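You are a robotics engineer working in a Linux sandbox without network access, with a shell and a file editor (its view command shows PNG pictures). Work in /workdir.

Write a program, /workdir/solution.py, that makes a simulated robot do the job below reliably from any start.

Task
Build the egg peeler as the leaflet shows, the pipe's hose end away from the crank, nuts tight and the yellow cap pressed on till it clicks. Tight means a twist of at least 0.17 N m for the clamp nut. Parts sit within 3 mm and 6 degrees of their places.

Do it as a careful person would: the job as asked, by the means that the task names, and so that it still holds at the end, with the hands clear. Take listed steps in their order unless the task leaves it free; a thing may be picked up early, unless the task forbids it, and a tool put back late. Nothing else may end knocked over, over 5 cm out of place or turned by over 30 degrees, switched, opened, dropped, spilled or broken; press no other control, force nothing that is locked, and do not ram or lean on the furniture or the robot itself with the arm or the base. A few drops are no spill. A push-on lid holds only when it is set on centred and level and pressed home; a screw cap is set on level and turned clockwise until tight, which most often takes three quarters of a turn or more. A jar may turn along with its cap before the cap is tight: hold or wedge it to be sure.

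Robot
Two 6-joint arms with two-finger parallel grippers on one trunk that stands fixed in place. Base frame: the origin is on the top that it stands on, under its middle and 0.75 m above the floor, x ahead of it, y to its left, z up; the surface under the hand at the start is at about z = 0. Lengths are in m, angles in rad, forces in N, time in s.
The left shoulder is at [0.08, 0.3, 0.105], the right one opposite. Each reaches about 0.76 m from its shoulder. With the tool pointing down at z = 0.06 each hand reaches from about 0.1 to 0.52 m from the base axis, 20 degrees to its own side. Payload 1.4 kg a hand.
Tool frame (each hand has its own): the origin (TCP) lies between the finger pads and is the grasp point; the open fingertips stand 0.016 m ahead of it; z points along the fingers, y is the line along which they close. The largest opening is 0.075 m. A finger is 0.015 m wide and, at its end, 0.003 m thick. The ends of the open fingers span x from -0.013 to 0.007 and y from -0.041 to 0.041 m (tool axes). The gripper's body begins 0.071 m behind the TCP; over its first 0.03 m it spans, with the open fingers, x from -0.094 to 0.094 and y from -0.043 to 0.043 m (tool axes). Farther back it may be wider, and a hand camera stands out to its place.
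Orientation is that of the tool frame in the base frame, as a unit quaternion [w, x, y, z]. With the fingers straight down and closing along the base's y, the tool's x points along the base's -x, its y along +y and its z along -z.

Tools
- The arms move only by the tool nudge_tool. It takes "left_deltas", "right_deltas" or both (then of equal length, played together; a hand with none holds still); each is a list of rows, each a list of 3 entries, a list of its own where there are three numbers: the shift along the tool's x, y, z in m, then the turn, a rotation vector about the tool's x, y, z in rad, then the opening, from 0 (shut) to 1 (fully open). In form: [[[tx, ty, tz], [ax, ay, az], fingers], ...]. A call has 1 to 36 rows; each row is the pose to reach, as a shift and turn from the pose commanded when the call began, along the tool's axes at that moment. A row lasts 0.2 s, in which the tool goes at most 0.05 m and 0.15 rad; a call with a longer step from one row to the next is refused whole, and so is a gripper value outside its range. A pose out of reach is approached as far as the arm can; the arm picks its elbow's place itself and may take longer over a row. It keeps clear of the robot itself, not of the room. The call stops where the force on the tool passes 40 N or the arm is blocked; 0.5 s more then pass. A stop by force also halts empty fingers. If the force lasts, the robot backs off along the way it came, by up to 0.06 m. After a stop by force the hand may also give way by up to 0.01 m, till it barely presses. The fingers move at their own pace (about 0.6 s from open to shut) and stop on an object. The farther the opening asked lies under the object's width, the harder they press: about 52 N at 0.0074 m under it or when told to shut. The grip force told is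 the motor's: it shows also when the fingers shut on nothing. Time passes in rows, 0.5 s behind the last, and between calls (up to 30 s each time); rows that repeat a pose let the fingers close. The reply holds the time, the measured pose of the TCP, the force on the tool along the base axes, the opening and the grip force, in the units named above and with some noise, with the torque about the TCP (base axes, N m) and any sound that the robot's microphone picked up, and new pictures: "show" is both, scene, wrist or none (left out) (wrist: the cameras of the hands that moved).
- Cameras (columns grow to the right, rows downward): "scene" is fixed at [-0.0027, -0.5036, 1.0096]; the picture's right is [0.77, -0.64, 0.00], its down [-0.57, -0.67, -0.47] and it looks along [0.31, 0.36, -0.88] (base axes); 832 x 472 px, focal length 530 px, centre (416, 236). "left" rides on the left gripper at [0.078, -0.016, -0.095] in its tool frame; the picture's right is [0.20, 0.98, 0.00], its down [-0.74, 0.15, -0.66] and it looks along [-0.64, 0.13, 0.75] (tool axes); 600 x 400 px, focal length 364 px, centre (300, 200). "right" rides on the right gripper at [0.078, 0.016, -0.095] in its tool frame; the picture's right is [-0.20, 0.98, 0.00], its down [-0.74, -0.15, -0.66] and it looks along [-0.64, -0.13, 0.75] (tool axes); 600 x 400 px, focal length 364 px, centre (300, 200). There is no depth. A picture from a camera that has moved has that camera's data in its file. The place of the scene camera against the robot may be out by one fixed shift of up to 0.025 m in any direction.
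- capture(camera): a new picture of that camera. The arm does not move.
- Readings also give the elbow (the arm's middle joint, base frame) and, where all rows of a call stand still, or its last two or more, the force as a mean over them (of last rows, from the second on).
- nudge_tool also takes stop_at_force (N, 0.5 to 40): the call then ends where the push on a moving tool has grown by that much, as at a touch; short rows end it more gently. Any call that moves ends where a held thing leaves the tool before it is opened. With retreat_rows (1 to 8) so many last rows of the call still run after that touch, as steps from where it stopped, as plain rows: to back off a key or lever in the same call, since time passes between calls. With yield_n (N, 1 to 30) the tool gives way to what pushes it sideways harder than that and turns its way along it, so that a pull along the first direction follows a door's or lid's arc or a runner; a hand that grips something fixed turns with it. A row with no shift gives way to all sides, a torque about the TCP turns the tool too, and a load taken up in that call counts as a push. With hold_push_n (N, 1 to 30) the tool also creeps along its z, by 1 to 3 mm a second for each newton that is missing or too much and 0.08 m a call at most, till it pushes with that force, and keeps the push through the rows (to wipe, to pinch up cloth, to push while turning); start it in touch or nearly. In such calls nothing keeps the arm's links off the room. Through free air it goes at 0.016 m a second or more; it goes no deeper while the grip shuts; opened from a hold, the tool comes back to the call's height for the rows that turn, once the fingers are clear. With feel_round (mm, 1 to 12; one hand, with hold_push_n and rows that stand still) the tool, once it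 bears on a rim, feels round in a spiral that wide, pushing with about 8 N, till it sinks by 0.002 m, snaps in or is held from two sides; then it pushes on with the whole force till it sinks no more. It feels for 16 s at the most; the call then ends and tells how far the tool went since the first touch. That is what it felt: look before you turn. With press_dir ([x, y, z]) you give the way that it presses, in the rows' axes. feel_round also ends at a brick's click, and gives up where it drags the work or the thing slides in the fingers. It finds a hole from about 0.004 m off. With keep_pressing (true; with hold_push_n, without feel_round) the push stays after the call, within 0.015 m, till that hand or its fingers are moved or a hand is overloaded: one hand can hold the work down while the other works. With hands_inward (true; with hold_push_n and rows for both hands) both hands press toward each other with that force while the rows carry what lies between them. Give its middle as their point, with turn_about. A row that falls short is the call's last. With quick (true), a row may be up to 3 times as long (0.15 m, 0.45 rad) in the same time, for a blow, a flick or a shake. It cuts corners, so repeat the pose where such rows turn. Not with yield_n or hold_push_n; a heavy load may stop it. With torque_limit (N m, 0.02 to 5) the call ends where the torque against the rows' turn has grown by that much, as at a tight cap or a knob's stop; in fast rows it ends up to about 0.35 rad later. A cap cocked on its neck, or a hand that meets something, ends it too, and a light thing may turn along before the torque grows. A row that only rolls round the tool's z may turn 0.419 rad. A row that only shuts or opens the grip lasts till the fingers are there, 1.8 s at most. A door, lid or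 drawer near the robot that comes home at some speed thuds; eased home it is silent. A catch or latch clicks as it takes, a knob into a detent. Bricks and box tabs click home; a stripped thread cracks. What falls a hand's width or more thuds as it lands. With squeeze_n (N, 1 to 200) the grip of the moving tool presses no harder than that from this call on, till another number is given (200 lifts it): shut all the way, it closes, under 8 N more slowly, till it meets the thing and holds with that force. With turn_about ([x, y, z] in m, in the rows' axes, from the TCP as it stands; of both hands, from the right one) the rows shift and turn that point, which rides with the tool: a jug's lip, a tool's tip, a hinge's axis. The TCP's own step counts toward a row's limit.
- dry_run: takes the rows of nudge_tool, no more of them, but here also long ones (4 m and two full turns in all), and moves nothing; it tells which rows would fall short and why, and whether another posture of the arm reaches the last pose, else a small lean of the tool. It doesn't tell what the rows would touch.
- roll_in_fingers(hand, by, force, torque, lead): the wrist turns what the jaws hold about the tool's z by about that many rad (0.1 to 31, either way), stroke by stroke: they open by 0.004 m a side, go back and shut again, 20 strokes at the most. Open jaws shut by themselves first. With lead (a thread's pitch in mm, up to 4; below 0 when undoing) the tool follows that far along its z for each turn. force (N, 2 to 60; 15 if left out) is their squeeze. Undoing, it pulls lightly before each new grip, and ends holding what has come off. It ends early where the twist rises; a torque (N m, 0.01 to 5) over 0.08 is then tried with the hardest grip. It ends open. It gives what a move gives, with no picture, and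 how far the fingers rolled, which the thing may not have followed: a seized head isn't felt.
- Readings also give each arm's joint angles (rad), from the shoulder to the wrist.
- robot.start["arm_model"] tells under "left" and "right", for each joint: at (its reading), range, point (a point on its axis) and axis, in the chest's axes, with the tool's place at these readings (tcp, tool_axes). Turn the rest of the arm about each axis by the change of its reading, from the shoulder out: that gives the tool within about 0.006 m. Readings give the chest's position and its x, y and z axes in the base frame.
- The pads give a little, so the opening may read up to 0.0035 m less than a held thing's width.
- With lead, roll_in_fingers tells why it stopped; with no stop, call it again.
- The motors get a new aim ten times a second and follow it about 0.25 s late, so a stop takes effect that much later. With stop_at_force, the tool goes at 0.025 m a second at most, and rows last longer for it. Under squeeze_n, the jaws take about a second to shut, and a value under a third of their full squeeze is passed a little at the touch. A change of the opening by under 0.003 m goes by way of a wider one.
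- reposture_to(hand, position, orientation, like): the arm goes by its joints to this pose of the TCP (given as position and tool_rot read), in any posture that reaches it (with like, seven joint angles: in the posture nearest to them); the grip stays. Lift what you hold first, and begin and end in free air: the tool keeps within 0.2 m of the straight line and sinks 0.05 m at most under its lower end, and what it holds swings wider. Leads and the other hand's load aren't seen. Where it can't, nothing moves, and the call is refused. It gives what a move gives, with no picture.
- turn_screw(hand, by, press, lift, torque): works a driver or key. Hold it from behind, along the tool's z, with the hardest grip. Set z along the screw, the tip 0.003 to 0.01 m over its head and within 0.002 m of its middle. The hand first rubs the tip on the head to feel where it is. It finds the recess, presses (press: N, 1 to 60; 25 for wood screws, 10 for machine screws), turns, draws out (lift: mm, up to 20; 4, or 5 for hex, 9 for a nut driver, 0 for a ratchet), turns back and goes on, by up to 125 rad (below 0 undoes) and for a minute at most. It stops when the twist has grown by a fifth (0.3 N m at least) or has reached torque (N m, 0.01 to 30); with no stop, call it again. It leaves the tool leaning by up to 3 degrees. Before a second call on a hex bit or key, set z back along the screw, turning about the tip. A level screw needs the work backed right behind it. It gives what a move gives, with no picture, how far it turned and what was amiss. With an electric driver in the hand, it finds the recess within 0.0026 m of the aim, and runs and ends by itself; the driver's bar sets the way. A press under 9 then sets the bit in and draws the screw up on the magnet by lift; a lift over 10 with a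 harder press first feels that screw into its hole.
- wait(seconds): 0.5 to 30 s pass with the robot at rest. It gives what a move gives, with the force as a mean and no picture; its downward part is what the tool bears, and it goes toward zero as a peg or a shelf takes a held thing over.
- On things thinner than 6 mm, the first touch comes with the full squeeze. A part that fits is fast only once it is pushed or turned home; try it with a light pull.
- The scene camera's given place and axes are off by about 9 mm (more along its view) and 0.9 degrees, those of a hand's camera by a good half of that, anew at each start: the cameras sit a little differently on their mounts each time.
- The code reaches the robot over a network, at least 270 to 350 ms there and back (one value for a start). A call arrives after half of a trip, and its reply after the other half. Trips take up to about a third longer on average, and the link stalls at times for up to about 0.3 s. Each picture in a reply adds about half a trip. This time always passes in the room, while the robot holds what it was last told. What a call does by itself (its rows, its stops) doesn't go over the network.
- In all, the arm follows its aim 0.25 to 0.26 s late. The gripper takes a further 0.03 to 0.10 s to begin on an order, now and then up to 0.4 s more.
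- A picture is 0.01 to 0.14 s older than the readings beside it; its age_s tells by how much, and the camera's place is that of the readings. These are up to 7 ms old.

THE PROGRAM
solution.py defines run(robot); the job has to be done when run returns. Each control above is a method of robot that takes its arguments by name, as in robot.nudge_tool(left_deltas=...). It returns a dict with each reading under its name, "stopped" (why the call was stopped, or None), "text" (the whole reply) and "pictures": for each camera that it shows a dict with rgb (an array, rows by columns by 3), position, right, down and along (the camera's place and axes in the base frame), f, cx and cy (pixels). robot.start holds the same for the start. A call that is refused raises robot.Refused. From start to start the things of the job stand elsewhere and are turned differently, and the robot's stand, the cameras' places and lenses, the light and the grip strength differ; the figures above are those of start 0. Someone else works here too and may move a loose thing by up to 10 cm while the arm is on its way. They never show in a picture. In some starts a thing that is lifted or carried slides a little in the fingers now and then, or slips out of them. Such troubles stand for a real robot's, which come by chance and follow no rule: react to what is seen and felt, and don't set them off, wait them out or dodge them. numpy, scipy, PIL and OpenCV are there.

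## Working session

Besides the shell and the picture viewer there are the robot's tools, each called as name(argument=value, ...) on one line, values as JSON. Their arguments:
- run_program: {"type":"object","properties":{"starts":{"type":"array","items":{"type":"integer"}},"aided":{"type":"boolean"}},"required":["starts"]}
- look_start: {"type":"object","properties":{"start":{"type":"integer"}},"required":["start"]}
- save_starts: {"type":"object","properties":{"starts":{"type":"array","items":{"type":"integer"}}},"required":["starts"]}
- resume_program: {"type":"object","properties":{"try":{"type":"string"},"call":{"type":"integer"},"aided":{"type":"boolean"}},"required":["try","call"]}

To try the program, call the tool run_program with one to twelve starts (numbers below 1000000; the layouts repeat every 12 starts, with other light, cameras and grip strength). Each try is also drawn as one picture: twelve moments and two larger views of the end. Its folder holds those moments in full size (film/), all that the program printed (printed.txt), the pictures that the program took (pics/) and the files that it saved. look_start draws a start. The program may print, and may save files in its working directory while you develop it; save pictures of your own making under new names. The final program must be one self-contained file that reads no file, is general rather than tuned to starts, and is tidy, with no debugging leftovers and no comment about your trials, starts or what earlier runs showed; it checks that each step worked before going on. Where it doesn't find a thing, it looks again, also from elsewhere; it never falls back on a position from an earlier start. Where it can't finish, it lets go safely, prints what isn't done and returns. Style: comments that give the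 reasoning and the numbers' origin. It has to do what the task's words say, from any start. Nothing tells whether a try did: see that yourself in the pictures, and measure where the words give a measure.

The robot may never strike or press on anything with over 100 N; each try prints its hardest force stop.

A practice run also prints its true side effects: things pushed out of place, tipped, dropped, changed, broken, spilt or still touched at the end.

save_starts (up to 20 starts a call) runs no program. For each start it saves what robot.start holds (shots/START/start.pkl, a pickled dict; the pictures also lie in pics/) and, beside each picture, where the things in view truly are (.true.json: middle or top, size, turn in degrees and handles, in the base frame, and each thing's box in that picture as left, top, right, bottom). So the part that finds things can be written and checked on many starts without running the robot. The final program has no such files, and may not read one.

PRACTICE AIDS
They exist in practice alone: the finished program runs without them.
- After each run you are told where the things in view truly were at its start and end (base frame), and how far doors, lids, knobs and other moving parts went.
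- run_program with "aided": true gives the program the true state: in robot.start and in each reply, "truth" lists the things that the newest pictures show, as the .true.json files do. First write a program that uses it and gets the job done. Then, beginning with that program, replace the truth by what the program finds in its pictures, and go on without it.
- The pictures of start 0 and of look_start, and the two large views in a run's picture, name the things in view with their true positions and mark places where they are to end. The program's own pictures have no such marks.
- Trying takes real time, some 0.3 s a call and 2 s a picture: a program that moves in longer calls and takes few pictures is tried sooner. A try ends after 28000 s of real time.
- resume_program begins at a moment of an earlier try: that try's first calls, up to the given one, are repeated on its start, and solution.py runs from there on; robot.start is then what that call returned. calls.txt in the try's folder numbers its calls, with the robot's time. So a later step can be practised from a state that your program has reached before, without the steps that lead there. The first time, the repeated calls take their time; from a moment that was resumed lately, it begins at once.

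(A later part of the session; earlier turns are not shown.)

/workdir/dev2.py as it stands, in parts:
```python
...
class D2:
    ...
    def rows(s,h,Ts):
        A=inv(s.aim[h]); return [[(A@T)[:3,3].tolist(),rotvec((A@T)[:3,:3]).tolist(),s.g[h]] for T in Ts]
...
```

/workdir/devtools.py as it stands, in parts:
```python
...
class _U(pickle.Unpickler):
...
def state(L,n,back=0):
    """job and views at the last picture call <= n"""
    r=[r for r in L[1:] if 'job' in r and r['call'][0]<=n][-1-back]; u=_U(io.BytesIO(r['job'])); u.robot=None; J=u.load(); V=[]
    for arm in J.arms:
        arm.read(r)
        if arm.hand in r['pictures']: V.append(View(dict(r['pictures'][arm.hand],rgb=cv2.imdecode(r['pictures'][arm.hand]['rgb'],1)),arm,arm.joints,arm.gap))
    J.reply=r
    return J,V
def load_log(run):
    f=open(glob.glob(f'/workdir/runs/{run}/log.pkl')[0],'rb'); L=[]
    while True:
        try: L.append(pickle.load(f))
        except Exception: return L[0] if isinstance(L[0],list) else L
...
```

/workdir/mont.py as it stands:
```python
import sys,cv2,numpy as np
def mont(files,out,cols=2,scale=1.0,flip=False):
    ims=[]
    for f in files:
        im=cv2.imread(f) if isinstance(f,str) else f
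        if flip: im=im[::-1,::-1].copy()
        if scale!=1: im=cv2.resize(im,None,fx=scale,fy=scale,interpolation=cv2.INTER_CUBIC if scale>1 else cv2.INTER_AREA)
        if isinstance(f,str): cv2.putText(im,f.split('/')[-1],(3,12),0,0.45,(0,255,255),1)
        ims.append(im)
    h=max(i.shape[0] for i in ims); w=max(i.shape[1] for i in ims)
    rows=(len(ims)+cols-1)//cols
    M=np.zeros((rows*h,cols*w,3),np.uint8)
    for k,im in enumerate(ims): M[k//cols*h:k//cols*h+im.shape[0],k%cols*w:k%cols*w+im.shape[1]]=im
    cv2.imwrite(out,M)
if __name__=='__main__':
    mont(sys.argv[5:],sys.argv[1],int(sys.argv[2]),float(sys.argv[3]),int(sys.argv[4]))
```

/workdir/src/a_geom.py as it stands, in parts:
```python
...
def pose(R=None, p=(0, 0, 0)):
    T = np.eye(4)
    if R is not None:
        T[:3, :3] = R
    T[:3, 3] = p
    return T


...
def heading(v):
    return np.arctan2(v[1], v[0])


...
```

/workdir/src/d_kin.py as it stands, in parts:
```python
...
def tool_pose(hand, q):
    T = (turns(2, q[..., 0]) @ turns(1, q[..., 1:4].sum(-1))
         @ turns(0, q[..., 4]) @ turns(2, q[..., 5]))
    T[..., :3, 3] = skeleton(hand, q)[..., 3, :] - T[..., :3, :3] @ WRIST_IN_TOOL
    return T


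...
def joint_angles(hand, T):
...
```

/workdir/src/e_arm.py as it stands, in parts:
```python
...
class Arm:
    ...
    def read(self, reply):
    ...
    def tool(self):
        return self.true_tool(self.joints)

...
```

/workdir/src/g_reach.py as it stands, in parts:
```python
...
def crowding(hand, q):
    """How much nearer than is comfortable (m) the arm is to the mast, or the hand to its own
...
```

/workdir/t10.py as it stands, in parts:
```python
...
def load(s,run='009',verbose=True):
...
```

```bash
cd /workdir && cat t50.py; cat > t55.py <<'EOF'
from devtools import *
import collections
W=collections.defaultdict(list)
for run in ['027_start0','027_start2','027_start6','027_start9']:
    L=load_log(run)
    for r in L[1:]:
        if 'job' in r and r['call'][0]>30:
            u=_U(io.BytesIO(r['job'])); u.robot=None; J=u.load()
            for a in J.arms:
                if a.hand in r['pictures']:
                    a.read(r); k=a.load.kind.name if a.load else None
                    if a.load and (a.tool@a.hold)[2,3]<{'side guard':0.105,'shell pan':0.098}.get(k,0): continue
                    q=a.joints; z=tool_pose(a.hand,q+1e-3*np.eye(7,6))[:,2,3]; Jz=(z[:6]-z[6])/1e-3
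                    W[k].append((a.force[2],(a.aim-a.reading)[2,3]*1000,(a.aim-a.reading)[2,3]/(Jz**2/STIFFNESS).sum()))
for k,v in W.items(): print(k,len(v),np.median(v,0),np.std(v,0))
EOF
python t55.py; awk '$1>=20 && $1<=40 || $1>=95 && $1<=105 || $1>=196 && $1<=242' runs/027_start0/notes.txt | cut -c1-200
```

```text
from devtools import *
np.set_printoptions(precision=2,suppress=True,linewidth=200)
for run in sys.argv[1:]:
  L=load_log(run); J,_=state(L,50)
  for r in L[1:]:
    if r['call'][1]=='dry_run':
        for arm in J.arms:
            rows=r['rows'].get(arm.hand+'_deltas')
            if rows:
                aim=r['aims'][arm.hand]; T=np.array([aim@pose(rot(np.array(a)),t) for t,a,_ in rows]); q=joint_angles(arm.hand,T)
                print(run[-2:],r['call'][0],arm.hand,q[-1],T[-1][:3,3],'crowd',crowding(arm.hand,q).round(3)[[0,-1]],r['text'][:130].replace('\n',' '))
28 147 SURVEYED [('frame', 383, 65, 0.0), ('leaflet', 554, 55, np.float64(0.71)), ('tray', 381, -269, np.float64(0.65)), ('tray', 362, 335, np.float64(0.64)), ('roller', 353, 349, np.float64(0.58)), (
28 147 TROUBLE no hand can take the shell pan
39 196  see shell pan left 0.80 0.73 [0.0 0.2 1.2 3.2 -0.9 -0.1]
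39 196 PICK shell pan left 1.04 [115.3 477.3 14.2] [-31.4 0.0 12.5] [-1.2 1.3 -9.8] False
95 312   load 0.70 0.49 [0.1 -0.0 -0.1 0.2 0.2 -0.1]
99 318   frame 0.67 0.49 [0.2 0.0 -0.1 0.0 -0.0 0.0]
99 318  seated bearing block 0.66 0.76 [-0.4 0.1 1.3 0.1 0.3 -0.2]
100 322 TROUBLE a move was cut short: out of reach
101 324 TROUBLE a move was cut short: out of reach
104 331  see bearing block left 0.63 0.78 [-0.6 1.1 -1.1 -1.3 0.1 -0.2]
104 331 PICK bearing block left 7.94 [244.5 203.3 17.6] [0.0 2.0 8.0] [0.2 1.5 -9.9] [280.0 420.0 21.0]
196 516  see idle roller left 0.83 0.45 [-2.5 0.9 1.9 0.0 -0.0 0.2]
196 516 PICK idle roller left 6.23 [406.7 344.5 24.7] [11.2 0.0 8.5] [1.5 4.9 -8.6] False
200 522  see idle roller left 0.91 0.58 [0.2 -0.9 1.1 -0.7 0.1 -0.1]
203 527  gap 22.70 24.00 off [0.5 -0.0 1.0 -0.0 -0.2 -0.0]
205 531    !  stopped in row 8 (left hand): the held thing left the tool; the commanded pose is now the measured one
205 531 TROUBLE a move was cut short: stopped in row 8 (left hand): the held thing left the tool; the commanded pose is now the measured one
219 579  see idle roller left 0.74 0.69 [-0.7 1.0 -1.2 0.1 -0.0 0.3]
219 579 PICK idle roller left 7.59 [406.2 341.6 24.3] [2.0 0.0 8.0] [-0.3 0.0 -10.0] [200.0 -40.0 13.0]
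222 588  see idle roller left 0.74 0.73 [0.3 0.9 0.8 -0.5 0.0 -0.1]
226 595  gap 23.20 24.00 off [-0.2 0.5 0.2 -0.1 -0.1 -0.0]
228 600    !  stopped in row 11 (left hand): the held thing left the tool; the commanded pose is now the measured one
228 600 TROUBLE a move was cut short: stopped in row 11 (left hand): the held thing left the tool; the commanded pose is now the measured one
242 651  see idle roller left 0.68 0.64 [-0.7 2.9 4.7 -4.6 1.0 -1.1]
242 651 PICK idle roller left 9.55 [417.4 304.5 35.8] [39.2 0.0 8.5] [1.0 2.7 -9.6] FalseTraceback (most recent call last):
  File "/workdir/t55.py", line 8, in <module>
    u=_U(io.BytesIO(r['job'])); u.robot=None; J=u.load()
      ^^
NameError: name '_U' is not defined. Did you mean: 'U'?
```

```bash
cd /workdir && cat src/i_survey.py
```

```text
# ---------------------------------------------------------------- looking around

# Places on the table, 2 cm apart, that one of the arms can reach.
CELLS = np.array([(x, y, 0.012) for x in np.arange(0.02, 0.73, 0.02) for y in np.arange(-0.66, 0.67, 0.02)])
CELLS = CELLS[np.min([np.linalg.norm(CELLS - BASE[hand], axis=1) for hand in HANDS], axis=0) < 0.64]
CELLS = CELLS[np.min([np.linalg.norm(CELLS - T[:3, 3], axis=1) for _, T in ROBOT_PARTS], axis=0) > 0.06]

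# Until they have been found, the frame and the parts may stand anywhere, and the leaflet anywhere
# at the back. While both arms move, each keeps to its half; else the other one is parked.
ANYTHING_LOW = (Shape([box((-100, 760), (-700, 700), (0, 108))]), np.eye(4))
ANY_LEAFLET = (Shape([slab((-700, 700), [(-480, 0), (-630, 270), (-760, 270), (-760, 0)])]), turn(EZ, np.pi / 2))
FENCE = Shape([box((-100, 430), (-40, 40), (0, 600))])
PARKED = {hand: np.array([1.0 * side, -0.3, 1.6, 1.3, 0, 0]) for hand, side in SIDE.items()}
PARKED_ARM = Shape([box((-105, 110), (-48, 48), (0, 420)), box((110, 340), (-60, 60), (0, 420))])


def sharpness(points, cameras):
    """How well, from 0 to 1, cameras [..., 4, 4] show things at points, by distance and slant."""
    sight = np.float32(points) - np.float32(cameras[..., None, :3, 3])
    far = np.linalg.norm(sight, axis=-1)
    return np.minimum((0.27 / far) ** 2, 1) * ramp(-sight[..., 2] / far, 0.2, 0.6)


def rough_frames(view):
    """Poses that the frame may have in a picture; its two piers look alike from either end."""
    found = [T for _, T in Overhead(view, ROBOT_PARTS).search(FRAME, 0)[:3]]
    return found + [T @ shift(sum(PIERS) * MM) @ turn(EZ, np.pi) for T in found]


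def around(places, spread):
    """Weights for CELLS: high near the places, and a little everywhere."""
    apart = np.linalg.norm(CELLS[:, None, :2] - np.array(places)[:, :2], axis=2).min(1)
    return np.exp(-0.5 * (apart / spread) ** 2) + 0.012


class Viewpoints:
    """Postures from which one arm can look at the table, on its own side and over everything."""

    def __init__(self, arm):
        self.arm = arm
        low, high = (-1.7, 0.1, 0.24, 2.0, -1.0, -2.0), (1.7, 0.44, 0.52, 3.5, 1.0, 2.0)
        q = bend_arm(*np.random.default_rng(0).uniform(low, high, (40000, 6)).T)
        q = q[(ease(q) > 0.1) & (crowding(arm.hand, np.nan_to_num(q)) < -0.01)][:6000]
        relief = Relief(ROBOT_PARTS + [ANYTHING_LOW, ANY_LEAFLET, (FENCE, shift(y=-0.04 * SIDE[arm.hand]))])
        self.postures = q[clearance(relief, arm.true_tool(q), FULL_GAP, 14) > 0.03][:1500]
        # Directions from the camera, in steps of 10 pixels, in which the fingers leave the view free.
        slopes = np.stack([*np.meshgrid(np.arange(-29, 30), np.arange(-19, 16)), np.full((35, 59), 36.4)], -1)
        rays = apply(arm.mount, slopes.reshape(-1, 3))
        hidden = np.any([shape.hides(apply(inv(T), rays), apply(inv(T), arm.mount[:3, 3]), 3 * MM)
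                         for shape, T in fingers_at(np.eye(4), FULL_GAP)], axis=0)
        self.free = np.pad(~hidden.reshape(35, 59), 1)
        self.freshness = np.ones(len(self.postures))

    def take(self, number):
        """That posture. It and those near it are passed over for the next few pictures."""
        eyes = (tool_pose(self.arm.hand, self.postures) @ self.arm.mount)[:, :3, 3]
        near = np.exp(-(np.linalg.norm(eyes - eyes[number], axis=1) / 0.07) ** 2)
        self.freshness = (0.1 + 0.9 * self.freshness) * (1 - near)
        return self.postures[number]

    def sights(self, points):
        """How well each posture shows each point."""
        cameras = np.float32(self.arm.true_tool(self.postures) @ self.arm.mount)
        X = (np.float32(points) - cameras[:, None, :3, 3]) @ cameras[:, :3, :3]
        u, v = (np.clip(36.4 * X[..., k] / np.maximum(X[..., 2], 1e-3) + middle, 0, 2 * middle).astype(int)
                for k, middle in ((0, 30), (1, 20)))
        return self.free[np.minimum(v, 36), u] * sharpness(points, cameras)


class Lookout(Rig):
    """The robot with its picture of the table, and the ways to keep that up to date."""

    def __init__(self, robot):
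        super().__init__(robot)
        self.scene = Scene()
        self.viewpoints = {arm: Viewpoints(arm) for arm in self.arms}
        self.sightings = []

    def relief(self, arm=None, without=(), both=False):
        """What an arm has to keep clear of; the other arm is parked, unless both move."""
        bodies = self.scene.bodies(without) + [ANY_LEAFLET] * bool(self.scene.missing([LEAFLET]))
        bodies += [ANYTHING_LOW] * bool(self.scene.missing([FRAME]))
        for hand in HANDS:
            if arm and hand != arm.hand:
                bodies.append((FENCE, shift(y=0.04 * SIDE[hand])) if both else
                              (PARKED_ARM, shift(*BASE[hand]) @ turn(EZ, PARKED[hand][0])))
        return Relief(bodies)

    def park(self, arms):
        for arm in arms:
            if np.abs(arm.joints - PARKED[arm.hand]).max() > 0.1:
                self.travel({arm: (PARKED[arm.hand], self.relief())})

    def go(self, arm, q):
        self.park([other for other in self.arms if other is not arm])
        self.travel({arm: (q, self.relief(arm))})

    def look_from(self, goals):
        """Send arms to postures on their own sides, and take a picture with each."""
        self.travel({arm: (q, self.relief(arm, both=len(goals) > 1)) for arm, q in goals.items()})
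        return self.looks(list(goals))

    def look_at(self, unseen, arms):
        """Take the pictures that show the most of what is unseen (a weight for each of CELLS,
        which is lowered by as much as they do show)."""
        goals, left, open_ = {}, unseen.copy(), unseen > 0.01 * unseen.max()
        for arm in arms:
            points = self.viewpoints[arm]
            sights = points.sights(CELLS[open_])
            way = np.abs(points.postures - arm.joints).max(1)
            best = (sights @ np.float32(left[open_]) * (1 - 0.04 * way) * points.freshness).argmax()
            goals[arm] = points.take(best)
            left[open_] *= 1 - 0.8 * sights[best]
        views = self.look_from(goals)
        for view in views:
            unseen *= self.left_unseen(view)
        return views

    def left_unseen(self, view):
        """What a picture leaves of the chance that something lies at each of CELLS unnoticed."""
        left = 1 - 0.8 * view.shows(CELLS, self.scene.bodies(self.scene.of(TRAY))) * sharpness(CELLS, view.pose)
        for leaflet in self.scene.of(LEAFLET):
            x, y, _ = apply(inv(leaflet.pose), CELLS).T
            left[(x > 0.18) | ((x > 0.03) & (np.abs(y) < 0.2))] = 0
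        return left

    def survey(self):
        views = self.find_frame()
        views += self.study_frame()
        unseen = np.ones(len(CELLS))
        for view in views:
            view.refresh()
            unseen *= self.left_unseen(view)
        for _ in range(4):
            views += self.look_at(unseen, self.arms)
        self.search((TRAY, LEAFLET, *PARTS), unseen, views)

    def find_frame(self):
        """Look at the middle of the table till the frame shows whole. The first pictures also
        tell where each camera sits on its gripper."""
        unseen = np.exp(-0.5 * (((CELLS - [0.35, 0, 0]) / [0.12, 0.17, 1]) ** 2).sum(1))
        views, mounts, found = [], {}, []
        for round_ in range(8):
            new = self.look_at(unseen, self.arms)
            views += new
            for view in new:
                mount, score = measure_mount(view)
                if score > mounts.get(view.arm, 0):
                    mounts[view.arm], view.arm.measured_mount = score, mount
                    view.arm.set_errors(view.arm.errors)
                view.refresh()
                found += [(rate(view, FRAME, T, ROBOT_PARTS, (8, 5, 3, 1.5, 0.8), UNCALIBRATED), view)
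                          for T in rough_frames(view)]
            match, view = max(found, key=lambda entry: entry[0].score * ramp(entry[0].share, 0.3, 0.9))
            if round_ > 0 and match.score * ramp(match.share, 0.3, 0.9) > 0.68 - 0.03 * round_:
                self.sightings.append(sighting(view, match))
                self.scene.things.append(Thing(FRAME, calibrate(self.arms, self.sightings)))
                self.sight_frame([other for other in views if other is not view])
                return views
        raise Trouble("the frame is not to be seen")

    def sight_frame(self, views):
        """Calibrate the arms further with those of the views that show the frame well."""
        frame = self.scene.frame
        for view in views:
            view.refresh()
            matches = [rate(view, FRAME, T, ROBOT_PARTS, (8, 5, 3, 1.5, 0.8), UNCALIBRATED)
                       for T in (frame.pose, slid(view, FRAME.shape, frame.pose, 0.04))]
            match = max(matches, key=lambda match: match.score)
            if match.score > 0.6 and match.share > 0.4:
                self.sightings.append(sighting(view, match))
                frame.pose = calibrate(self.arms, self.sightings)

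    def study_frame(self):
        """Look at the frame from postures that differ as much as they can in every joint."""
        views, tried = [], {arm: [s.joints for s in self.sightings if s.arm is arm] for arm in self.arms}
        for round_ in range(7):
            if round_ >= 3 and min(sum(s.arm is arm for s in self.sightings) for arm in self.arms) >= 5:
                break
            goals = {}
            for arm, points in self.viewpoints.items():
                sights = points.sights(apply(self.scene.frame.pose, thinned(FRAME.shape.edges, 60)[:, :3]))
                worth = (sights > 0).mean(1) ** 3 * sights.mean(1) ** 0.5
                good = points.postures[np.argsort(worth)[-70:]]
                apart = (good[:, None] - np.array(tried[arm] + [np.full(6, 9)])) * [1, 1, 1, 1, 1, 0.4]
                goals[arm] = good[np.linalg.norm(apart, axis=2).min(1).argmax()]
                tried[arm].append(goals[arm])
            views += self.look_from(goals)
            self.sight_frame(views[-2:])
        return views

    def search(self, kinds, unseen, views):
        """Find what is missing of these kinds, in the views given and in as many more as it takes.
        The longer it takes, the fainter a find will do; each is checked from close by later."""
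        overheads = []
        for least in (0.56, 0.54, 0.5, 0.46, 0.42, 0.38, 0.34, 0.34):
            hiders = self.scene.bodies(self.scene.of(TRAY))
            overheads += [Overhead(view, hiders) for view in views[len(overheads):]]
            self.scene.find([kind for kind in kinds if kind.facing], views, overheads, least - 0.14)
            self.scene.find([kind for kind in kinds if not kind.facing], views, overheads, least)
            if not self.scene.missing(kinds):
                return
            for _ in range(2):
                views += self.look_at(unseen, self.arms)

    def seek(self, kind, places):
        """Search for what is missing of one kind, at first around some places."""
        self.park(self.arms)
        for arm in self.arms:
            arm.opening = 1.0
        unseen = around(places, 0.06) if len(places) else np.ones(len(CELLS))
        self.search([kind], unseen, self.look_at(unseen, self.arms) + self.look_at(unseen, self.arms))

    def fit_frame(self, view, known, starts=()):
        """The frame with all that is on it, as one more picture shows it. `known` is the inverse
        variance of its pose so far; the new one is returned."""
        frame = self.scene.frame
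        hiders = self.scene.hiders(view, frame.pose, FRAME.radius, [frame] + self.scene.fitted) + view.arm.held(view)
        matches = [fit(view, self.scene.assembly(), T, known, (5, 3, 1.5, 0.8), hiders) for T in (frame.pose, *starts)]
        match = max(matches, key=lambda match: match.score + 0.05 * (match is matches[0]))
        note("  frame", match.score, match.share, gap_between(match.pose, frame.pose) * U)
        if match.score < 0.33 and match.share > 0.15:
            raise Missing(frame)
        self.scene.move_frame(match.pose)
        return np.linalg.inv(np.linalg.inv(match.certainty + known) + np.linalg.inv(leeway(0.3, 0.3, 0.1, 0.1)))

    def place_frame(self, view):
        """The same for a first picture from another posture, in which the arm's errors differ."""
        start = slid(view, self.scene.assembly(), self.scene.frame.pose, 0.012, view.arm.held(view))
        return self.fit_frame(view, leeway(1.5, 1, 0.3, 0.4), [start])

    def seek_frame(self):
        self.park(self.arms)
        frame, whole = self.scene.frame, self.scene.assembly()
        unseen = around(apply(frame.pose, FRAME.shape.body), 0.03)
        for _ in range(6):
            found = [fit(view, whole, T, leeway(25, 1.5, 0.4, 8), (8, 5, 3, 1.5, 0.8), ROBOT_PARTS)
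                     for view in self.look_at(unseen, [arm for arm in self.arms if not arm.load])
                     for T in [frame.pose] + rough_frames(view)]
            match = max(found, key=lambda match: match.score * ramp(match.share, 0.3, 0.7))
            note("  seek frame", match.score, match.share, gap_between(match.pose, frame.pose) * U)
            if match.score * ramp(match.share, 0.3, 0.7) > 0.48:
                return self.scene.move_frame(laid_flat(match.pose))
        raise Missing(frame)


UNCALIBRATED = leeway(30, 30, 6, 10)  # how far off a picture can be before the arm is calibrated
```

```bash
cd /workdir && sed -i 's/^from devtools import \*$/from devtools import *\nfrom devtools import _U/' t55.py && python t55.py; grep SURVEYED runs/027_start0/notes.txt | sed 's/np.float64//g' | cut -c1-900; python t50.py 027_start9 | awk '$2>=300 && $2<=400' | cut -c1-260 | head -40
```

```text
None 517 [ 0.   -0.54 -0.19] [0.57 1.23 0.45]
shell pan 19 [-0.7   0.16  0.1 ] [0.7  0.86 0.49]
bearing block 29 [ 0.2  -0.13 -0.03] [1.63 6.24 1.86]
drive roller 73 [-1.5   4.73  1.21] [1.05 4.13 1.11]
idle roller 37 [-1.5   3.94  1.14] [0.63 2.77 0.57]
bearing clamp 20 [-0.2   0.81  0.19] [1.79 7.79 1.9 ]
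clamp nut 25 [ 0.2  -0.91 -0.3 ] [1.74 6.74 1.54]
side guard 94 [-0.5   0.15  0.03] [0.62 1.46 0.43]
spacer 3 [-0.1  -1.3  -0.36] [1.39 5.09 1.44]
crank wheel 3 [ 0.3  -0.95 -0.4 ] [1.33 3.04 1.28]
spindle cap 3 [-0.2  -0.62 -0.18] [2.22 5.16 1.52]
spray pipe 3 [-0.3   1.42  0.4 ] [1.28 7.05 2.  ]
28 147 SURVEYED [('frame', 383, 65, 0.0), ('leaflet', 554, 55, (0.71)), ('tray', 381, -269, (0.65)), ('tray', 362, 335, (0.64)), ('roller', 353, 349, (0.58)), ('pipe', 461, 314, (0.64)), ('pan', 113, 477, (0.73)), ('guard', 490, -219, (0.79)), ('guard', 435, -219, (0.74)), ('clamp', 360, -86, (0.74)), ('clamp', 352, -439, (0.65)), ('block', 245, 202, (0.68)), ('block', 278, 401, (0.59)), ('wheel', 583, -440, (0.7)), ('spacer', 178, -446, (0.7)), ('nut', 397, -340, (0.77)), ('nut', 177, -402, (0.75)), ('nut', 128, -170, (0.74)), ('nut', 232, -126, (0.7)), ('cap', 402, -183, (0.82)), ('roller', 409, 343, (0.57))] lack []
t9 319 left [-1.37  0.48  1.66  0.3   0.43  0.55] [ 0.11 -0.2   0.06] crowd [-0.05 -0.04] left hand would fall short: row 5, 6 (row 5: the arm would meet the robot's body; short by 0.011 m and 0.0 rad; no clear posture r
t9 319 left [-1.45  0.58  1.45  0.61 -0.12 -0.9 ] [ 0.11 -0.2   0.05] crowd [-0.04 -0.02] left hand would fall short: row 5, 6 (row 5: the arm would meet the robot's body; short by 0.007 m and 0.14 rad; no clear posture 
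t9 319 left [-1.34  0.79  1.09  0.95  0.19 -0.88] [ 0.11 -0.2   0.04] crowd [-0.05 -0.05] left hand would fall short: row 5, 6 (row 5: the arm would meet the robot's body; short by 0.004 m and 0.07 rad; no clear posture 
t9 323 right [ 0.21  0.14  2.45  1.16 -0.4   0.54] [ 0.12 -0.2   0.03] crowd [-0.  0.] right hand would fall short: row 5, 6 (row 5: the arm would meet the robot's body; short by 0.013 m and 0.105 rad; no clear postur
t9 328 left [-1.34  0.79  1.09  0.93  0.57  0.75] [ 0.11 -0.2   0.04] crowd [-0.05 -0.05] left hand would fall short: row 5, 6 (row 5: the arm would meet the robot's body; short by 0.011 m and 0.0 rad; no clear posture r
t9 333 right [ 1.91  0.06  2.51  1.14  0.48 -0.65] [ 0.13 -0.19  0.04] crowd [0.01 0.01] right hand would fall short: row 4, 5, 6 (row 4: the arm would meet the robot's body; short by 0.012 m and 0.0 rad; no clear postu
t9 338 left [-1.46  0.42  1.79  0.19 -0.12 -0.78] [ 0.11 -0.2   0.05] crowd [-0.02 -0.02] left hand would fall short: row 6 (row 6: the arm would meet the robot's body; short by 0.011 m and 0.0 rad; no clear posture reac
t9 341 right [ 0.54 -0.02  2.4   1.19 -0.12  0.92] [ 0.12 -0.2   0.03] crowd [-0.   -0.01] right hand would fall short: row 5, 6 (row 5: the arm would meet the robot's body; short by 0.01 m and 0.07 rad; no clear posture 
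t9 353 left [-1.33  0.41  1.8   0.11  0.54  0.53] [ 0.11 -0.2   0.07] crowd [-0.06 -0.05] left hand would fall short: row 6 (row 6: the arm would meet the robot's body; short by 0.011 m and 0.0 rad; no clear posture reac
t9 358 right [ 1.55 -0.09  2.43  1.2   0.2  -1.06] [ 0.13 -0.2   0.04] crowd [0. 0.] right hand would fall short: row 4, 5, 6 (row 4: the arm would meet the robot's body; short by 0.005 m and 0.035 rad; no clear pos
```

```bash
cd /workdir && grep -n "ROBOT_PARTS =" -B3 -A8 src/*.py; python - <<'EOF'
from devtools import *
L=load_log('027_start9')
for r in L[1:]:
    if r['call'][1]=='dry_run' and 319<=r['call'][0]<=333: print(r['text'][:700])
EOF
python show.py -s 1.2 -c 2 -d 1 027_start9:319 323 333 338
```

```text
src/f_scene.py-28-# The robot's own fixed parts: the camera mast and the column of each arm.
src/f_scene.py-29-MAST = Shape([post(0, 0, 56, (0, 60)), post(0, 0, 36, (60, 900))])
src/f_scene.py-30-ARM_FOOT = Shape([post(0, 0, 42, (0, 70))])
src/f_scene.py:31:ROBOT_PARTS = [(MAST, np.eye(4))] + [(ARM_FOOT, shift(*BASE[hand])) for hand in HANDS]
src/f_scene.py-32-
src/f_scene.py-33-
src/f_scene.py-34-class Relief:
src/f_scene.py-35-    """The height of the table and all that stands on it, in cells of 1 mm. What is clear of it
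src/f_scene.py-36-    can be reached from straight above."""
src/f_scene.py-37-
src/f_scene.py-38-    LOW, SIZE = np.array([-0.3, -0.9]), (1200, 1800)
src/f_scene.py-39-
left hand would fall short: row 5, 6 (row 5: the arm would meet the robot's body; short by 0.011 m and 0.0 rad; no clear posture reaches the last pose from here; it does with the tool turned by [0.192, 0.314, -0.384] rad about the base axes)
left hand would fall short: row 5, 6 (row 5: the arm would meet the robot's body; short by 0.007 m and 0.14 rad; no clear posture reaches the last pose from here; it does with the tool turned by [-0.436, 0.209, -0.192] rad about the base axes)
left hand would fall short: row 5, 6 (row 5: the arm would meet the robot's body; short by 0.004 m and 0.07 rad; no clear posture reaches the last pose from here; it does with the tool turned by [-0.454, 0.244, -0.017] rad about the base axes)
right hand would fall short: row 5, 6 (row 5: the arm would meet the robot's body; short by 0.013 m and 0.105 rad; no clear posture reaches the last pose from here)
left hand would fall short: row 5, 6 (row 5: the arm would meet the robot's body; short by 0.011 m and 0.0 rad; no clear posture reaches the last pose from here; it does with the tool turned by [-0.14, 0.489, -0.157] rad about the base axes)
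right hand would fall short: row 4, 5, 6 (row 4: the arm would meet the robot's body; short by 0.012 m and 0.0 rad; no clear posture reaches the last pose from here)
```

View /workdir/v/a.png

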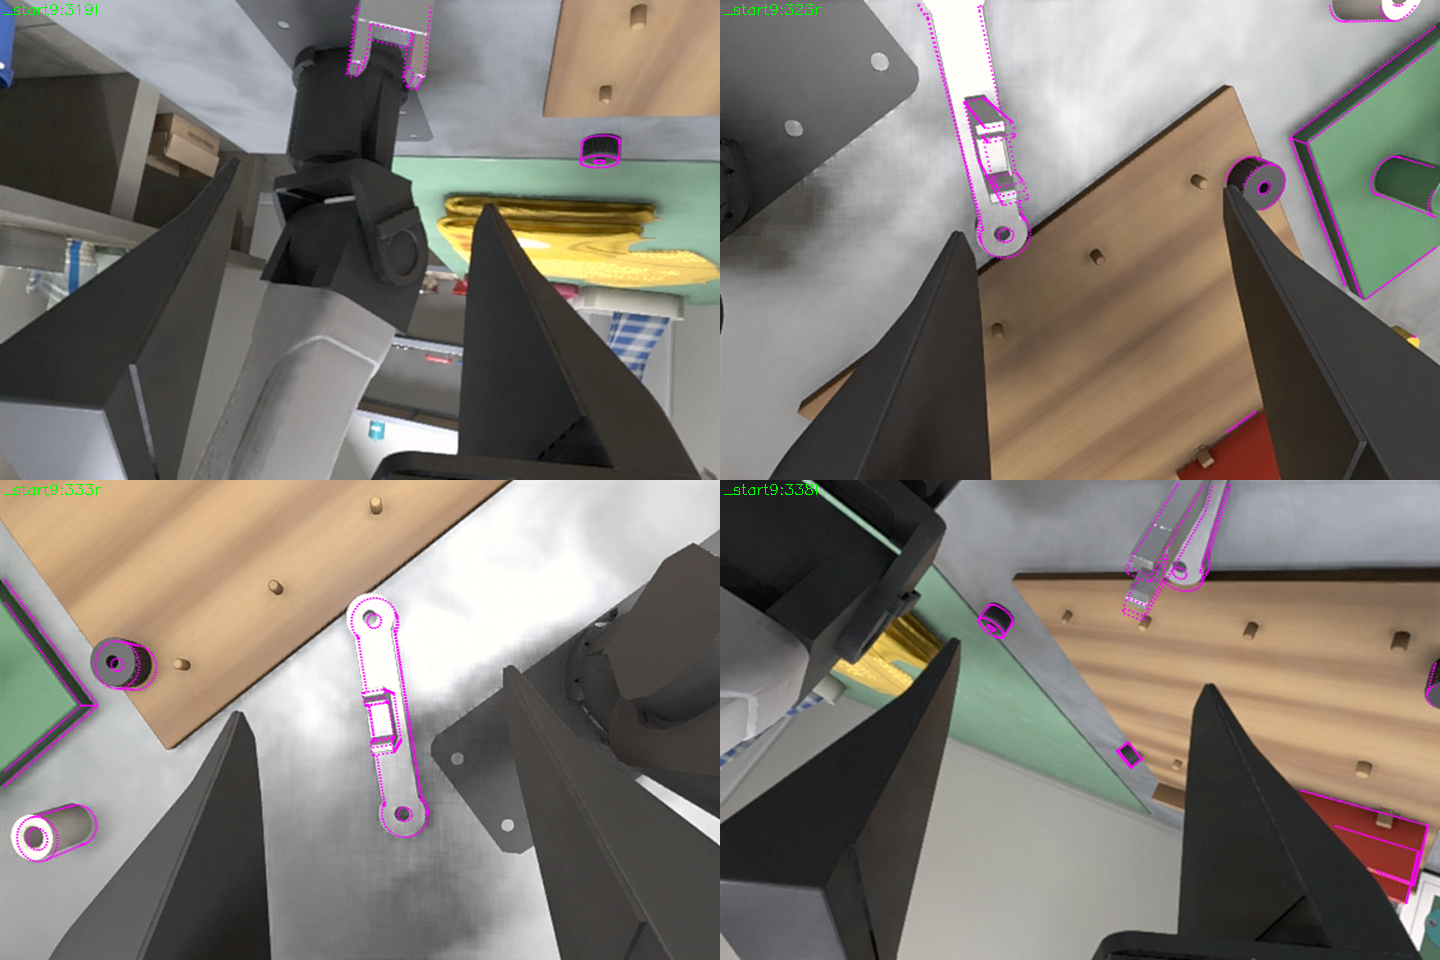

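```bash
cd /workdir && cat > t56.py <<'EOF'
from devtools import *
L=load_log('027_start0')
for n in (28,39):
    J,V=state(L,n); print(J.reply['call'][0],[(t.kind.name,(t.place*1000).round(),t.pose[:3,2].round(2),round(heading(t.pose[:,0])/DEG)) for t in J.scene.things if t.kind in (PAN,TRAY)])
for r in L[1:]:
    if r['call'][0] in (28,29,100,101) : print(r['call'][:2],{k:v for k,v in r.items() if 'reach' in k},r['text'][:200] if r['call'][1]=='dry_run' else '')
J,V=state(L,99); arm=J.arms[0]
for r in L[1:]:
    if r['call'][0] in (100,101) and r['call'][1]=='nudge_tool':
        aim=r['aims']['left']; rows=r['rows'].get('left_deltas'); print(list(r['rows']))
        if rows:
            T=np.array([aim@pose(rot(np.array(a)),t) for t,a,_ in rows]); print(joint_angles('left',T)[::2],crowding('left',joint_angles('left',T)).round(3)); arm.read(r); print(arm.joints)
EOF
python t56.py; cat src/f_scene.py | sed -n 1,224p
```

```text
28 [('tray', array([ 381., -270.,    0.]), array([0., 0., 1.]), 0), ('tray', array([362., 336.,   0.]), array([0., 0., 1.]), -5), ('shell pan', array([113., 477.,  11.]), array([-0.02, -0.1 , -0.99]), -31)]
39 [('tray', array([ 381., -270.,    0.]), array([0., 0., 1.]), 0), ('tray', array([362., 336.,   0.]), array([0., 0., 1.]), -5), ('shell pan', array([115., 477.,  13.]), array([-0.01,  0.02,  1.  ]), 149)]
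(28, 'nudge_tool') {} 
(29, 'nudge_tool') {} 
(100, 'nudge_tool') {'left hand out of reach, approached as far as the arm can': "row 14 (row 14: the arm would meet the robot's body; short by 0.003 m and 0.017 rad)"} 
(101, 'nudge_tool') {'left hand out of reach, approached as far as the arm can': "row 1 (row 1: the arm would meet the robot's body; short by 0.003 m and 0.017 rad)"} 
['left_deltas']
[[-0.71  0.31  1.47  1.23  0.16  0.93]
 [-0.71  0.19  1.51  1.21  0.15  0.91]
 [-0.69 -0.    1.71  1.09  0.1   0.77]
 [-0.68 -0.24  1.95  0.94  0.04  0.61]
 [-0.66 -0.49  2.19  0.79 -0.02  0.44]
 [-0.65 -0.71  2.42  0.65 -0.07  0.29]
 [-0.63 -0.9   2.61  0.54 -0.12  0.16]
 [-0.63 -1.01  2.72  0.47 -0.15  0.09]
 [-0.62 -1.03  2.74  0.46 -0.15  0.07]] [-0.15 -0.15 -0.15 -0.15 -0.14 -0.12 -0.1  -0.08 -0.06 -0.04 -0.02 -0.01 -0.   -0.   -0.   -0.   -0.  ]
[-0.63 -0.94  2.65  0.52 -0.12  0.14]
['left_deltas']
[[-0.63 -0.96  2.67  0.5  -0.13  0.12]
 [-0.62 -1.03  2.74  0.46 -0.15  0.07]] [-0. -0. -0. -0.]
[-0.63 -0.94  2.65  0.52 -0.13  0.14]


# ---------------------------------------------------------------- what lies where

def laid_flat(T):
    return shift(*T[:2, 3]) @ turn(EZ, heading(T[:, 0]))


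class Thing:
    """Something on the table. A part that has been fitted has a `seat`: its pose on the frame."""

    def __init__(self, kind, T, belief=0.0):
        self.kind, self.shape, self.pose, self.belief = kind, kind.shape, T, belief
        self.seat = None
        self.held = False

    @property
    def place(self):
        return self.pose[:3, 3]

    def overlaps(self, other):
        if np.linalg.norm(self.place - other.place) > self.kind.radius + other.kind.radius:
            return False
        return any(np.mean(a.shape.depth(apply(inv(a.pose) @ b.pose, b.shape.body)) > -2.5 * MM) > 0.45
                   for a, b in ((self, other), (other, self)))


# The robot's own fixed parts: the camera mast and the column of each arm.
MAST = Shape([post(0, 0, 56, (0, 60)), post(0, 0, 36, (60, 900))])
ARM_FOOT = Shape([post(0, 0, 42, (0, 70))])
ROBOT_PARTS = [(MAST, np.eye(4))] + [(ARM_FOOT, shift(*BASE[hand])) for hand in HANDS]


class Relief:
    """The height of the table and all that stands on it, in cells of 1 mm. What is clear of it
    can be reached from straight above."""

    LOW, SIZE = np.array([-0.3, -0.9]), (1200, 1800)

    def __init__(self, bodies):
        self.height = np.zeros(self.SIZE, np.float32)
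        for shape, T in bodies:
            for solid in shape.solids:
                self._add(solid, T)
        self._widened = {0: self.height}

    def _add(self, solid, T):
        corners = (apply(T, solid.corners)[:, :2] - self.LOW) / MM
        low = np.clip(np.ceil(corners.min(0)).astype(int), 0, self.SIZE)
        high = np.clip(np.floor(corners.max(0)).astype(int) + 1, 0, self.SIZE)
        x, y = (np.float32(self.LOW[k] + MM * np.arange(low[k], high[k])) for k in (0, 1))
        top = np.full((len(x), len(y)), 9, np.float32)
        bottom = -top
        for nx, ny, nz, d in np.float32(solid.planes @ inv(T)):
            level = -(nx * x[:, None] + (ny * y + d)) / (nz if abs(nz) > 1e-5 else np.float32(1e-5))
            if nz >= -1e-5:
                np.minimum(top, level, out=top)
            else:
                np.maximum(bottom, level, out=bottom)
        window = self.height[low[0]:high[0], low[1]:high[1]]
        np.maximum(window, np.where(top >= bottom, top, 0), out=window)

    def under(self, X, widen=0):
        """The greatest height within `widen` mm of each point."""
        if widen not in self._widened:
            self._widened[widen] = cv2.dilate(self.height, np.ones((2 * widen + 1,) * 2, np.uint8))
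        i, j = (np.clip((X[..., k] - self.LOW[k]) / MM + 0.5, 0, self.SIZE[k] - 1).astype(np.int32)
                for k in (0, 1))
        return self._widened[widen][i, j]

    def clearance(self, X, widen=0):
        return (X[..., 2] - self.under(X, widen)).min(-1)


class Scene:
    """All that has been found, and the means to find the rest in pictures."""

    def __init__(self):
        self.things = []
        self.mirages = []  # things once believed in, that a closer look did not bear out

    def of(self, kind):
        return [thing for thing in self.things if thing.kind is kind]

    @property
    def frame(self):
        return self.of(FRAME)[0]

    def missing(self, kinds):
        return [kind for kind in kinds if len(self.of(kind)) < kind.count]

    @property
    def fitted(self):
        return [thing for thing in self.things if thing.seat is not None]

    def loose(self, kind):
        return [thing for thing in self.of(kind) if thing.seat is None]

    def assembly(self):
        return Group([(FRAME.shape, np.eye(4))] + [(thing.shape, thing.seat) for thing in self.fitted])

    def move_frame(self, T):
        self.frame.pose = T
        for thing in self.fitted:
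            thing.pose = T @ thing.seat

    def bodies(self, without=()):
        return (ROBOT_PARTS + [(WALL, leaflet.pose) for leaflet in self.of(LEAFLET)]
                + [(thing.shape, thing.pose) for thing in self.things if thing not in without and not thing.held])

    def hiders(self, view, T, radius, without=()):
        """The bodies that may stand between the camera and something at T."""
        sight = T[:3, 3] - view.eye
        kept = []
        for shape, where in self.bodies(without):
            to = apply(where, shape.corners.mean(0)) - view.eye
            off = to - sight * np.clip(to @ sight / (sight @ sight), 0, 1)
            if np.linalg.norm(off) < radius + shape.radius and shape is not WALL:
                kept.append((shape, where))
        return kept

    def ground(self, xy):
        """The height of the table, or of the tray or the frame's plate that lies there."""
        for kind, top in ((TRAY, 8 * MM), (FRAME, PLATE_TOP * MM)):
            for thing in self.of(kind):
                if kind.shape.depth(apply(inv(thing.pose), [[*xy, thing.place[2] + top - MM]]))[0] > 0:
                    return top
        return 0.0

    def at_rest(self, kind, T):
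        """How a part comes to rest that is let go on the ground at T, flat or leaning a little."""
        rest = kind.rest_like(T)
        up = rest[2, :3] if kind.spin is None or abs(rest[2, :3] @ kind.spin) > 0.9 else T[2, :3]
        up = up * np.sign(up @ T[2, :3])
        return pose(swing(T[:3, :3] @ up, EZ) @ T[:3, :3], (*T[:2, 3], self.ground(T[:2, 3]) + rest[2, 3]))

    def first_fit(self, view, kind, T):
        """Bring a rough find down to its ground and fit it; parts also lean on edges and pegs."""
        if kind in PARTS:
            sight = T[:3, 3] - view.eye
            T = shift(*sight * self.ground(T[:2, 3]) / sight[2]) @ T
            hiders = self.hiders(view, T, kind.radius, self.of(TRAY))
            return rate(view, kind, T, hiders, (3, 2, 1.3, 0.8), leeway(8, 3, 12, 10))
        return rate(view, kind, T, ROBOT_PARTS, (8, 5, 3, 1.5, 0.8), leeway(25, 1, 0.3, 8))

    def weigh(self, kind, T, views):
        """A thing at about T as all views together show it, with how well they bear it out."""
        total, information, pull = 0, leeway(20, 5, 15, 15), np.zeros(6)
        weight = 0.35 if kind.radius < 0.03 else 0.1  # a small shape fits by chance more easily
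        body = apply(T, kind.shape.body)
        worths = [view.shows(body).mean() ** 2 * min(1, (0.4 / np.linalg.norm(T[:3, 3] - view.eye)) ** 3)
                  for view in views]
        for k in np.argsort(worths)[::-1][:min(5, np.count_nonzero(worths))]:
            view = views[k]
            hiders = self.hiders(view, T, kind.radius, self.of(TRAY)) if kind in PARTS else ROBOT_PARTS
            match = rate(view, kind, T, hiders, (4, 2.2, 1.2, 0.8), leeway(4, 3, 5, 4))
            worth = match.share ** 2 * min(1, (0.4 / np.linalg.norm(T[:3, 3] - view.eye)) ** 3)
            total, weight = total + worth * match.score, weight + worth
            if match.score > 0.4:
                known = np.linalg.inv(np.linalg.inv(match.certainty + leeway(40, 40, 60, 60))
                                      + np.linalg.inv(leeway(1.5, 1.5, 0.5, 0.5)))
                information, pull = information + known, pull + known @ gap_between(match.pose, T)
        T = nudged(T, np.linalg.solve(information, pull))
        return Thing(kind, T if kind in PARTS else laid_flat(T), total / weight)

    def candidates(self, kind, rest, views, overheads):
        rough = sorted(((score, T, overhead.view) for overhead in overheads
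                        for score, T in overhead.search(kind, rest) if score > 0.28), key=lambda entry: -entry[0])
        tried, found = [], []
        for _, T, view in rough[:10 + 8 * kind.count]:
            if any(kind.apart(T, other) < 9 * MM for other in tried):
                continue
            match = self.first_fit(view, kind, T)
            if match.score > 0.33 and self.has_room(Thing(kind, match.pose)):
                found.append(self.weigh(kind, match.pose, views))
                tried += [T, found[-1].pose] * bool(match.score > 0.6)
        if kind is LEAFLET and found:  # its long edges fit as well when it is taken too far to one side
            T = max(found, key=lambda thing: thing.belief).pose
            found += [self.weigh(kind, T @ shift(y=y), views) for y in np.arange(-0.3, 0.31, 0.02)]
        return found

    def cradled(self, kind, views):
        places = [tray.pose @ shift(*np.array(place) * MM) @ turn(EZ, side * np.pi / 2)
                  for tray in self.of(TRAY) for place in CRADLED.get(kind, ()) for side in BOTH]
        return [self.weigh(kind, T, views) for T in places]

    def admit(self, found, least):
        for thing in sorted(found, key=lambda thing: -thing.belief):
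            doubt = 0.13 * sum(other.kind is thing.kind and thing.overlaps(other) for other in self.mirages)
            if thing.belief > least + doubt and self.missing([thing.kind]) and self.has_room(thing):
                if thing.kind is TRAY:
                    thing.shape = FITTED_TRAYS["left" if thing.place[1] > 0 else "right"]
                self.things.append(thing)

    def find(self, kinds, views, overheads, least):
        """Add what is missing of these kinds and is borne out at least that well. Large things
        come first, so that none of their features is taken for a small thing, and the usual way
        of lying before the others."""
        doubtful = []
        for kind in sorted(self.missing(kinds), key=lambda kind: -kind.radius):
            found = self.cradled(kind, views)
            self.admit(found, max(least, CERTAIN))
            for rest in range(len(kind.rests)):
                if self.missing([kind]):
                    found += self.candidates(kind, rest, views, overheads)
                    self.admit(found, max(least, CERTAIN))
            doubtful += found
        self.admit(doubtful, least)

    def has_room(self, thing):
        if thing.kind in PARTS and any(np.mean(TRAY_RIM.depth(apply(inv(tray.pose) @ thing.pose, thing.shape.body))
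                                               > -2 * MM) > 0.45 for tray in self.of(TRAY)):
            return False
        solid = [other for other in self.things if other.kind is not TRAY or thing.kind is TRAY]
        return not any(thing.overlaps(other) for other in solid if not other.held)


def rate(view, kind, T, hiders, blurs, prior):
    """Fit a model and mark it down for as much of it as has the wrong colour."""
    match = fit(view, kind.shape, T, prior, blurs, hiders)
    body = apply(match.pose, kind.shape.body)
    body = body[view.shows(body, hiders)]
    colour = view.colour_at(body, kind.colour).mean() if len(body) > 2 else 0.5
    return match._replace(score=match.score * (0.4 + 0.6 * ramp(colour, 0, 0.6)))
```

```bash
cd /workdir && sed -n 1,110p src/a_geom.py | grep -n "^def \|^[A-Z]" ; grep -n "def gap_between" -A8 src/a_geom.py; grep -n "def nudged" -A6 src/a_geom.py; grep -n "\.aim" src/*.py | cut -c1-150
```

```text
12:MM = 0.001
13:DEG = np.pi / 180
14:EX, EY, EZ = np.eye(3)
15:HANDS = ("left", "right")
20:def unit(v):
24:def rot(vector):
28:def rotvec(R):
32:def pose(R=None, p=(0, 0, 0)):
40:def shift(x=0.0, y=0.0, z=0.0):
44:def turn(axis, angle):
48:def turns(axis, angles):
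58:def inv(T):
62:def apply(T, X):
66:def nudged(T, step):
71:def gap_between(A, B):
76:def heading(v):
80:def wrap(angle):
84:def swing(a, b):
94:def thinned(rows, most):
98:def across(axis):
71:def gap_between(A, B):
72-    """The step for which nudged(B, step) is A."""
73-    return np.r_[A[:3, 3] - B[:3, 3], rotvec(A[:3, :3] @ B[:3, :3].T)]
74-
75-
76-def heading(v):
77-    return np.arctan2(v[1], v[0])
78-
79-
66:def nudged(T, step):
67-    """T shifted by step[:3] and turned about its own origin by step[3:], in outer axes."""
68-    return pose(rot(step[3:]) @ T[:3, :3], T[:3, 3] + step[:3])
69-
70-
71-def gap_between(A, B):
72-    """The step for which nudged(B, step) is A."""
src/e_arm.py:36:        self.aim = self.reading
src/h_motion.py:70:                                   for T in inv(arm.aim) @ poses] for arm, poses in rows.items()}
src/h_motion.py:103:                arm.aim = poses[-1]
src/h_motion.py:105:                    arm.aim, arm.unsure = arm.reading, True
src/h_motion.py:112:        path = tool_pose(arm.hand, np.linspace(joint_angles(arm.hand, arm.aim), q, 7)[1:])
src/h_motion.py:118:        x, y, z, w = Rotation.from_matrix(arm.aim[:3, :3]).as_quat().tolist()
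src/h_motion.py:120:            arm.read(self.robot.reposture_to(hand=arm.hand, position=arm.aim[:3, 3].tolist(),
src/h_motion.py:133:        return path + np.linspace(1, keep, len(path))[:, None] * (joint_angles(arm.hand, arm.aim) - path[0])
src/h_motion.py:140:        return self.play({arm: paced(arm.hand, np.array([joint_angles(arm.hand, arm.aim), q]), pace)})
src/h_motion.py:143:        return self.aim_at(arm, arm.pushing(T, force), 0.18)
src/h_motion.py:147:        self.aim_at(arm, arm.joints, 0.3)
src/h_motion.py:164:        start = joint_angles(arm.hand, arm.aim)
src/h_motion.py:189:            lag = np.linalg.norm((arm.aim - arm.reading)[:3, 3])
src/h_motion.py:195:        self.play({arm: arm.aim[None]})
src/h_motion.py:198:        self.play({arm: arm.aim[None] for arm in arms}, show="wrist")
src/k_fit.py:174:        path += joint_angles(arm.hand, arm.aim) - arm.joints
src/k_fit.py:178:        self.play({arm: np.array([arm.aim, *tool_pose(arm.hand, np.transpose(ahead))[1:]])}, torque_limit=NUT_TWIST)
src/k_fit.py:185:        self.play({arm: np.array([arm.aim, *paced(arm.hand, np.r_[[joint_angles(arm.hand, arm.aim)], back], 2.4)])},
```

```bash
cd /workdir && cat > t57.py <<'EOF'
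from devtools import *
from devtools import _U
np.set_printoptions(precision=1,suppress=True,linewidth=200)
for run in ['027_start0','027_start2','026_start7','026_start9']:
    L=load_log(run); last=None; rows=[]
    def flush():
        if len(rows)>2:
            R=np.array(rows); print(run,last[0],len(R),'tool',last[1],'first',R[0],'second',R[1],'third',R[2],'med',np.median(R[1:],0),'sd',R[1:].std(0))
    for r in L[1:]:
        if 'job' in r and r['call'][0]>30:
            u=_U(io.BytesIO(r['job'])); u.robot=None; J=u.load()
            for a in J.arms:
                if a.hand in r['pictures'] and a.load and a.load.kind is GUARD and a.width<0.01:
                    key=(a.hand,tuple((a.taken_at[:3,3]*1000).round().astype(int).tolist()))
                    if last is None or key!=last[2]: flush(); rows=[]; last=(a.hand,(inv(a.hold)[:3,3]*1000).round(),key)
                    n=a.hold[:3,1]*np.sign(a.hold[1,1]); off=(a.hold[:3,3]@n)*1000
                    rows.append((n[0]/DEG,n[2]/DEG,off))
    flush()
EOF
python t57.py
```

```text
027_start0 right 22 tool [-31.   0.  12.] first [-0.1  0.  -0.4] second [-0.   0.  -0.3] third [ 0.1  0.1 -0.3] med [ 0.3 -0.  -0.4] sd [0.1 0.1 0.1]
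027_start0 right 21 tool [-34.   0.  16.] first [ 0.1 -0.1 -0.1] second [ 0.1  0.  -0.1] third [ 0.3  0.1 -0.1] med [ 0.7 -0.1 -0.2] sd [0.2 0.1 0.1]
027_start0 left 22 tool [36.  5. 15.] first [ 1.  -1.5  4.6] second [ 3.2 -1.9  3.3] third [ 3.2 -1.8  3.3] med [ 2.9 -1.4  3.2] sd [0.2 0.3 0.1]
027_start0 left 21 tool [ 3. -0. 13.] first [ 0.   0.3 -0.4] second [-0.9 -0.3 -0. ] third [-1.  -0.2  0.1] med [-0.8 -0.1  0.3] sd [0.1 0.1 0.1]
027_start0 left 21 tool [18.  0. 17.] first [-0.2 -0.1  0.1] second [-0.7 -0.5  0.1] third [-0.6 -0.2  0.2] med [-0.9 -0.3  0. ] sd [0.1 0.1 0.1]
027_start0 left 22 tool [33.  0. 16.] first [-0.2 -0.2  0.1] second [-0.6 -0.2  0.2] third [-1.1 -0.1  0.3] med [-0.9 -0.   0.3] sd [0.2 0.1 0.1]
027_start0 left 21 tool [30.  0. 15.] first [-0.2 -0.3  0.2] second [-0.6 -0.2  0.4] third [-0.7 -0.1  0.4] med [-0.7 -0.1  0.5] sd [0.  0.1 0. ]
027_start0 right 10 tool [-4.  0. 16.] first [-0.1  0.1 -0.1] second [-0.   0.2  0.1] third [0.3 0.1 0. ] med [ 0.4  0.  -0.1] sd [0.1 0.1 0.1]
027_start0 right 21 tool [31.  0. 21.] first [ 0.   0.1 -0.3] second [-0.  -0.3 -0.4] third [ 0.  -0.3 -0.4] med [-0.  -0.5 -0.8] sd [0.1 0.1 0.3]
027_start0 right 21 tool [31.  0. 20.] first [ 0.  -0.2 -0.2] second [-0.1 -0.2 -0.2] third [-0.  -0.2 -0.2] med [-0.  -0.4 -0.5] sd [0.1 0.1 0.2]
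027_start0 left 5 tool [-26.  -0.  14.] first [-0.2 -0.2 -0. ] second [-0.2 -0.2  0.2] third [-0.5 -0.2  0.2] med [-0.5 -0.2  0.2] sd [0.2 0.1 0.1]
027_start0 left 3 tool [-30.   0.  15.] first [ 0.3  0.3 -0.4] second [-0.2  0.8  0.2] third [-0.6  0.1  0.2] med [-0.4  0.4  0.2] sd [0.2 0.3 0. ]
027_start2 right 22 tool [31. -0. 13.] first [ 0.1  0.1 -0.4] second [-0.2 -0.3 -0.4] third [-0.6 -0.8 -0.4] med [-0.6 -0.8 -0.4] sd [0.4 0.6 0.1]
027_start2 right 21 tool [34. -1. 16.] first [-0.   0.1 -0.6] second [-0.5 -0.1 -0.3] third [-0.2 -0.1 -0.4] med [ 0.  -0.2 -0.6] sd [0.2 0.1 0.1]
027_start2 left 9 tool [-35.  -0.  13.] first [-0.1 -0.1  0.3] second [-0.1 -0.2  0.1] third [-0.1 -0.   0.2] med [-0.1 -0.   0.2] sd [0.  0.1 0.1]
027_start2 left 17 tool [-35.  -1.  13.] first [ 0.  -0.3  0.6] second [0.1 0.  0.4] third [0.  0.1 0.4] med [0.  0.  0.3] sd [0.1 0.  0. ]
027_start2 right 21 tool [33.  0. 16.] first [-0.1  0.1  0. ] second [-0.2 -0.1 -0.2] third [-0.1 -0.3 -0.3] med [-0.2 -0.2 -0.4] sd [0.2 0.1 0.1]
027_start2 left 10 tool [-33.  -3.  13.] first [ 0.7 -0.9  3.2] second [ 2.3 -0.7  2.4] third [ 2.5 -0.3  2.3] med [2.8 0.6 2. ] sd [0.3 0.5 0.2]
027_start2 left 3 tool [-2.  1. 13.] first [-0.1  0.  -1.1] second [-0.6 -0.4 -0.4] third [-0.6 -0.1 -0.3] med [-0.6 -0.2 -0.4] sd [0.  0.1 0.1]
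026_start7 left 19 tool [34.  2. 16.] first [ 0.3 -0.7  1.8] second [ 1.2 -0.8  1.2] third [ 1.3 -0.3  1.2] med [0.6 0.1 0.9] sd [0.3 0.3 0.2]
026_start7 left 4 tool [ 2. -1. 14.] first [-0.   0.2 -1.2] second [-0.2  0.8 -0.7] third [-0.5 -0.2 -0.6] med [-0.5 -0.2 -0.6] sd [0.2 0.5 0.1]
026_start7 left 8 tool [ 3.  1. 14.] first [0.2 0.1 0.5] second [ 0.  -0.1  0.1] third [ 0.1 -0.1  0. ] med [ 0.  -0.1 -0. ] sd [0.1 0.  0.1]
026_start9 right 5 tool [-16.   1.  13.] first [ 0.1  0.3 -0.7] second [ 0.1 -0.1 -0.6] third [-0.3 -0.3 -0.6] med [-0.  -0.3 -0.6] sd [0.1 0.1 0. ]
026_start9 right 3 tool [-30.   0.  13.] first [ 0.1  0.1 -0.3] second [-0.  -0.1 -0.4] third [ 0.  -0.1 -0.4] med [-0.  -0.1 -0.4] sd [0. 0. 0.]
```

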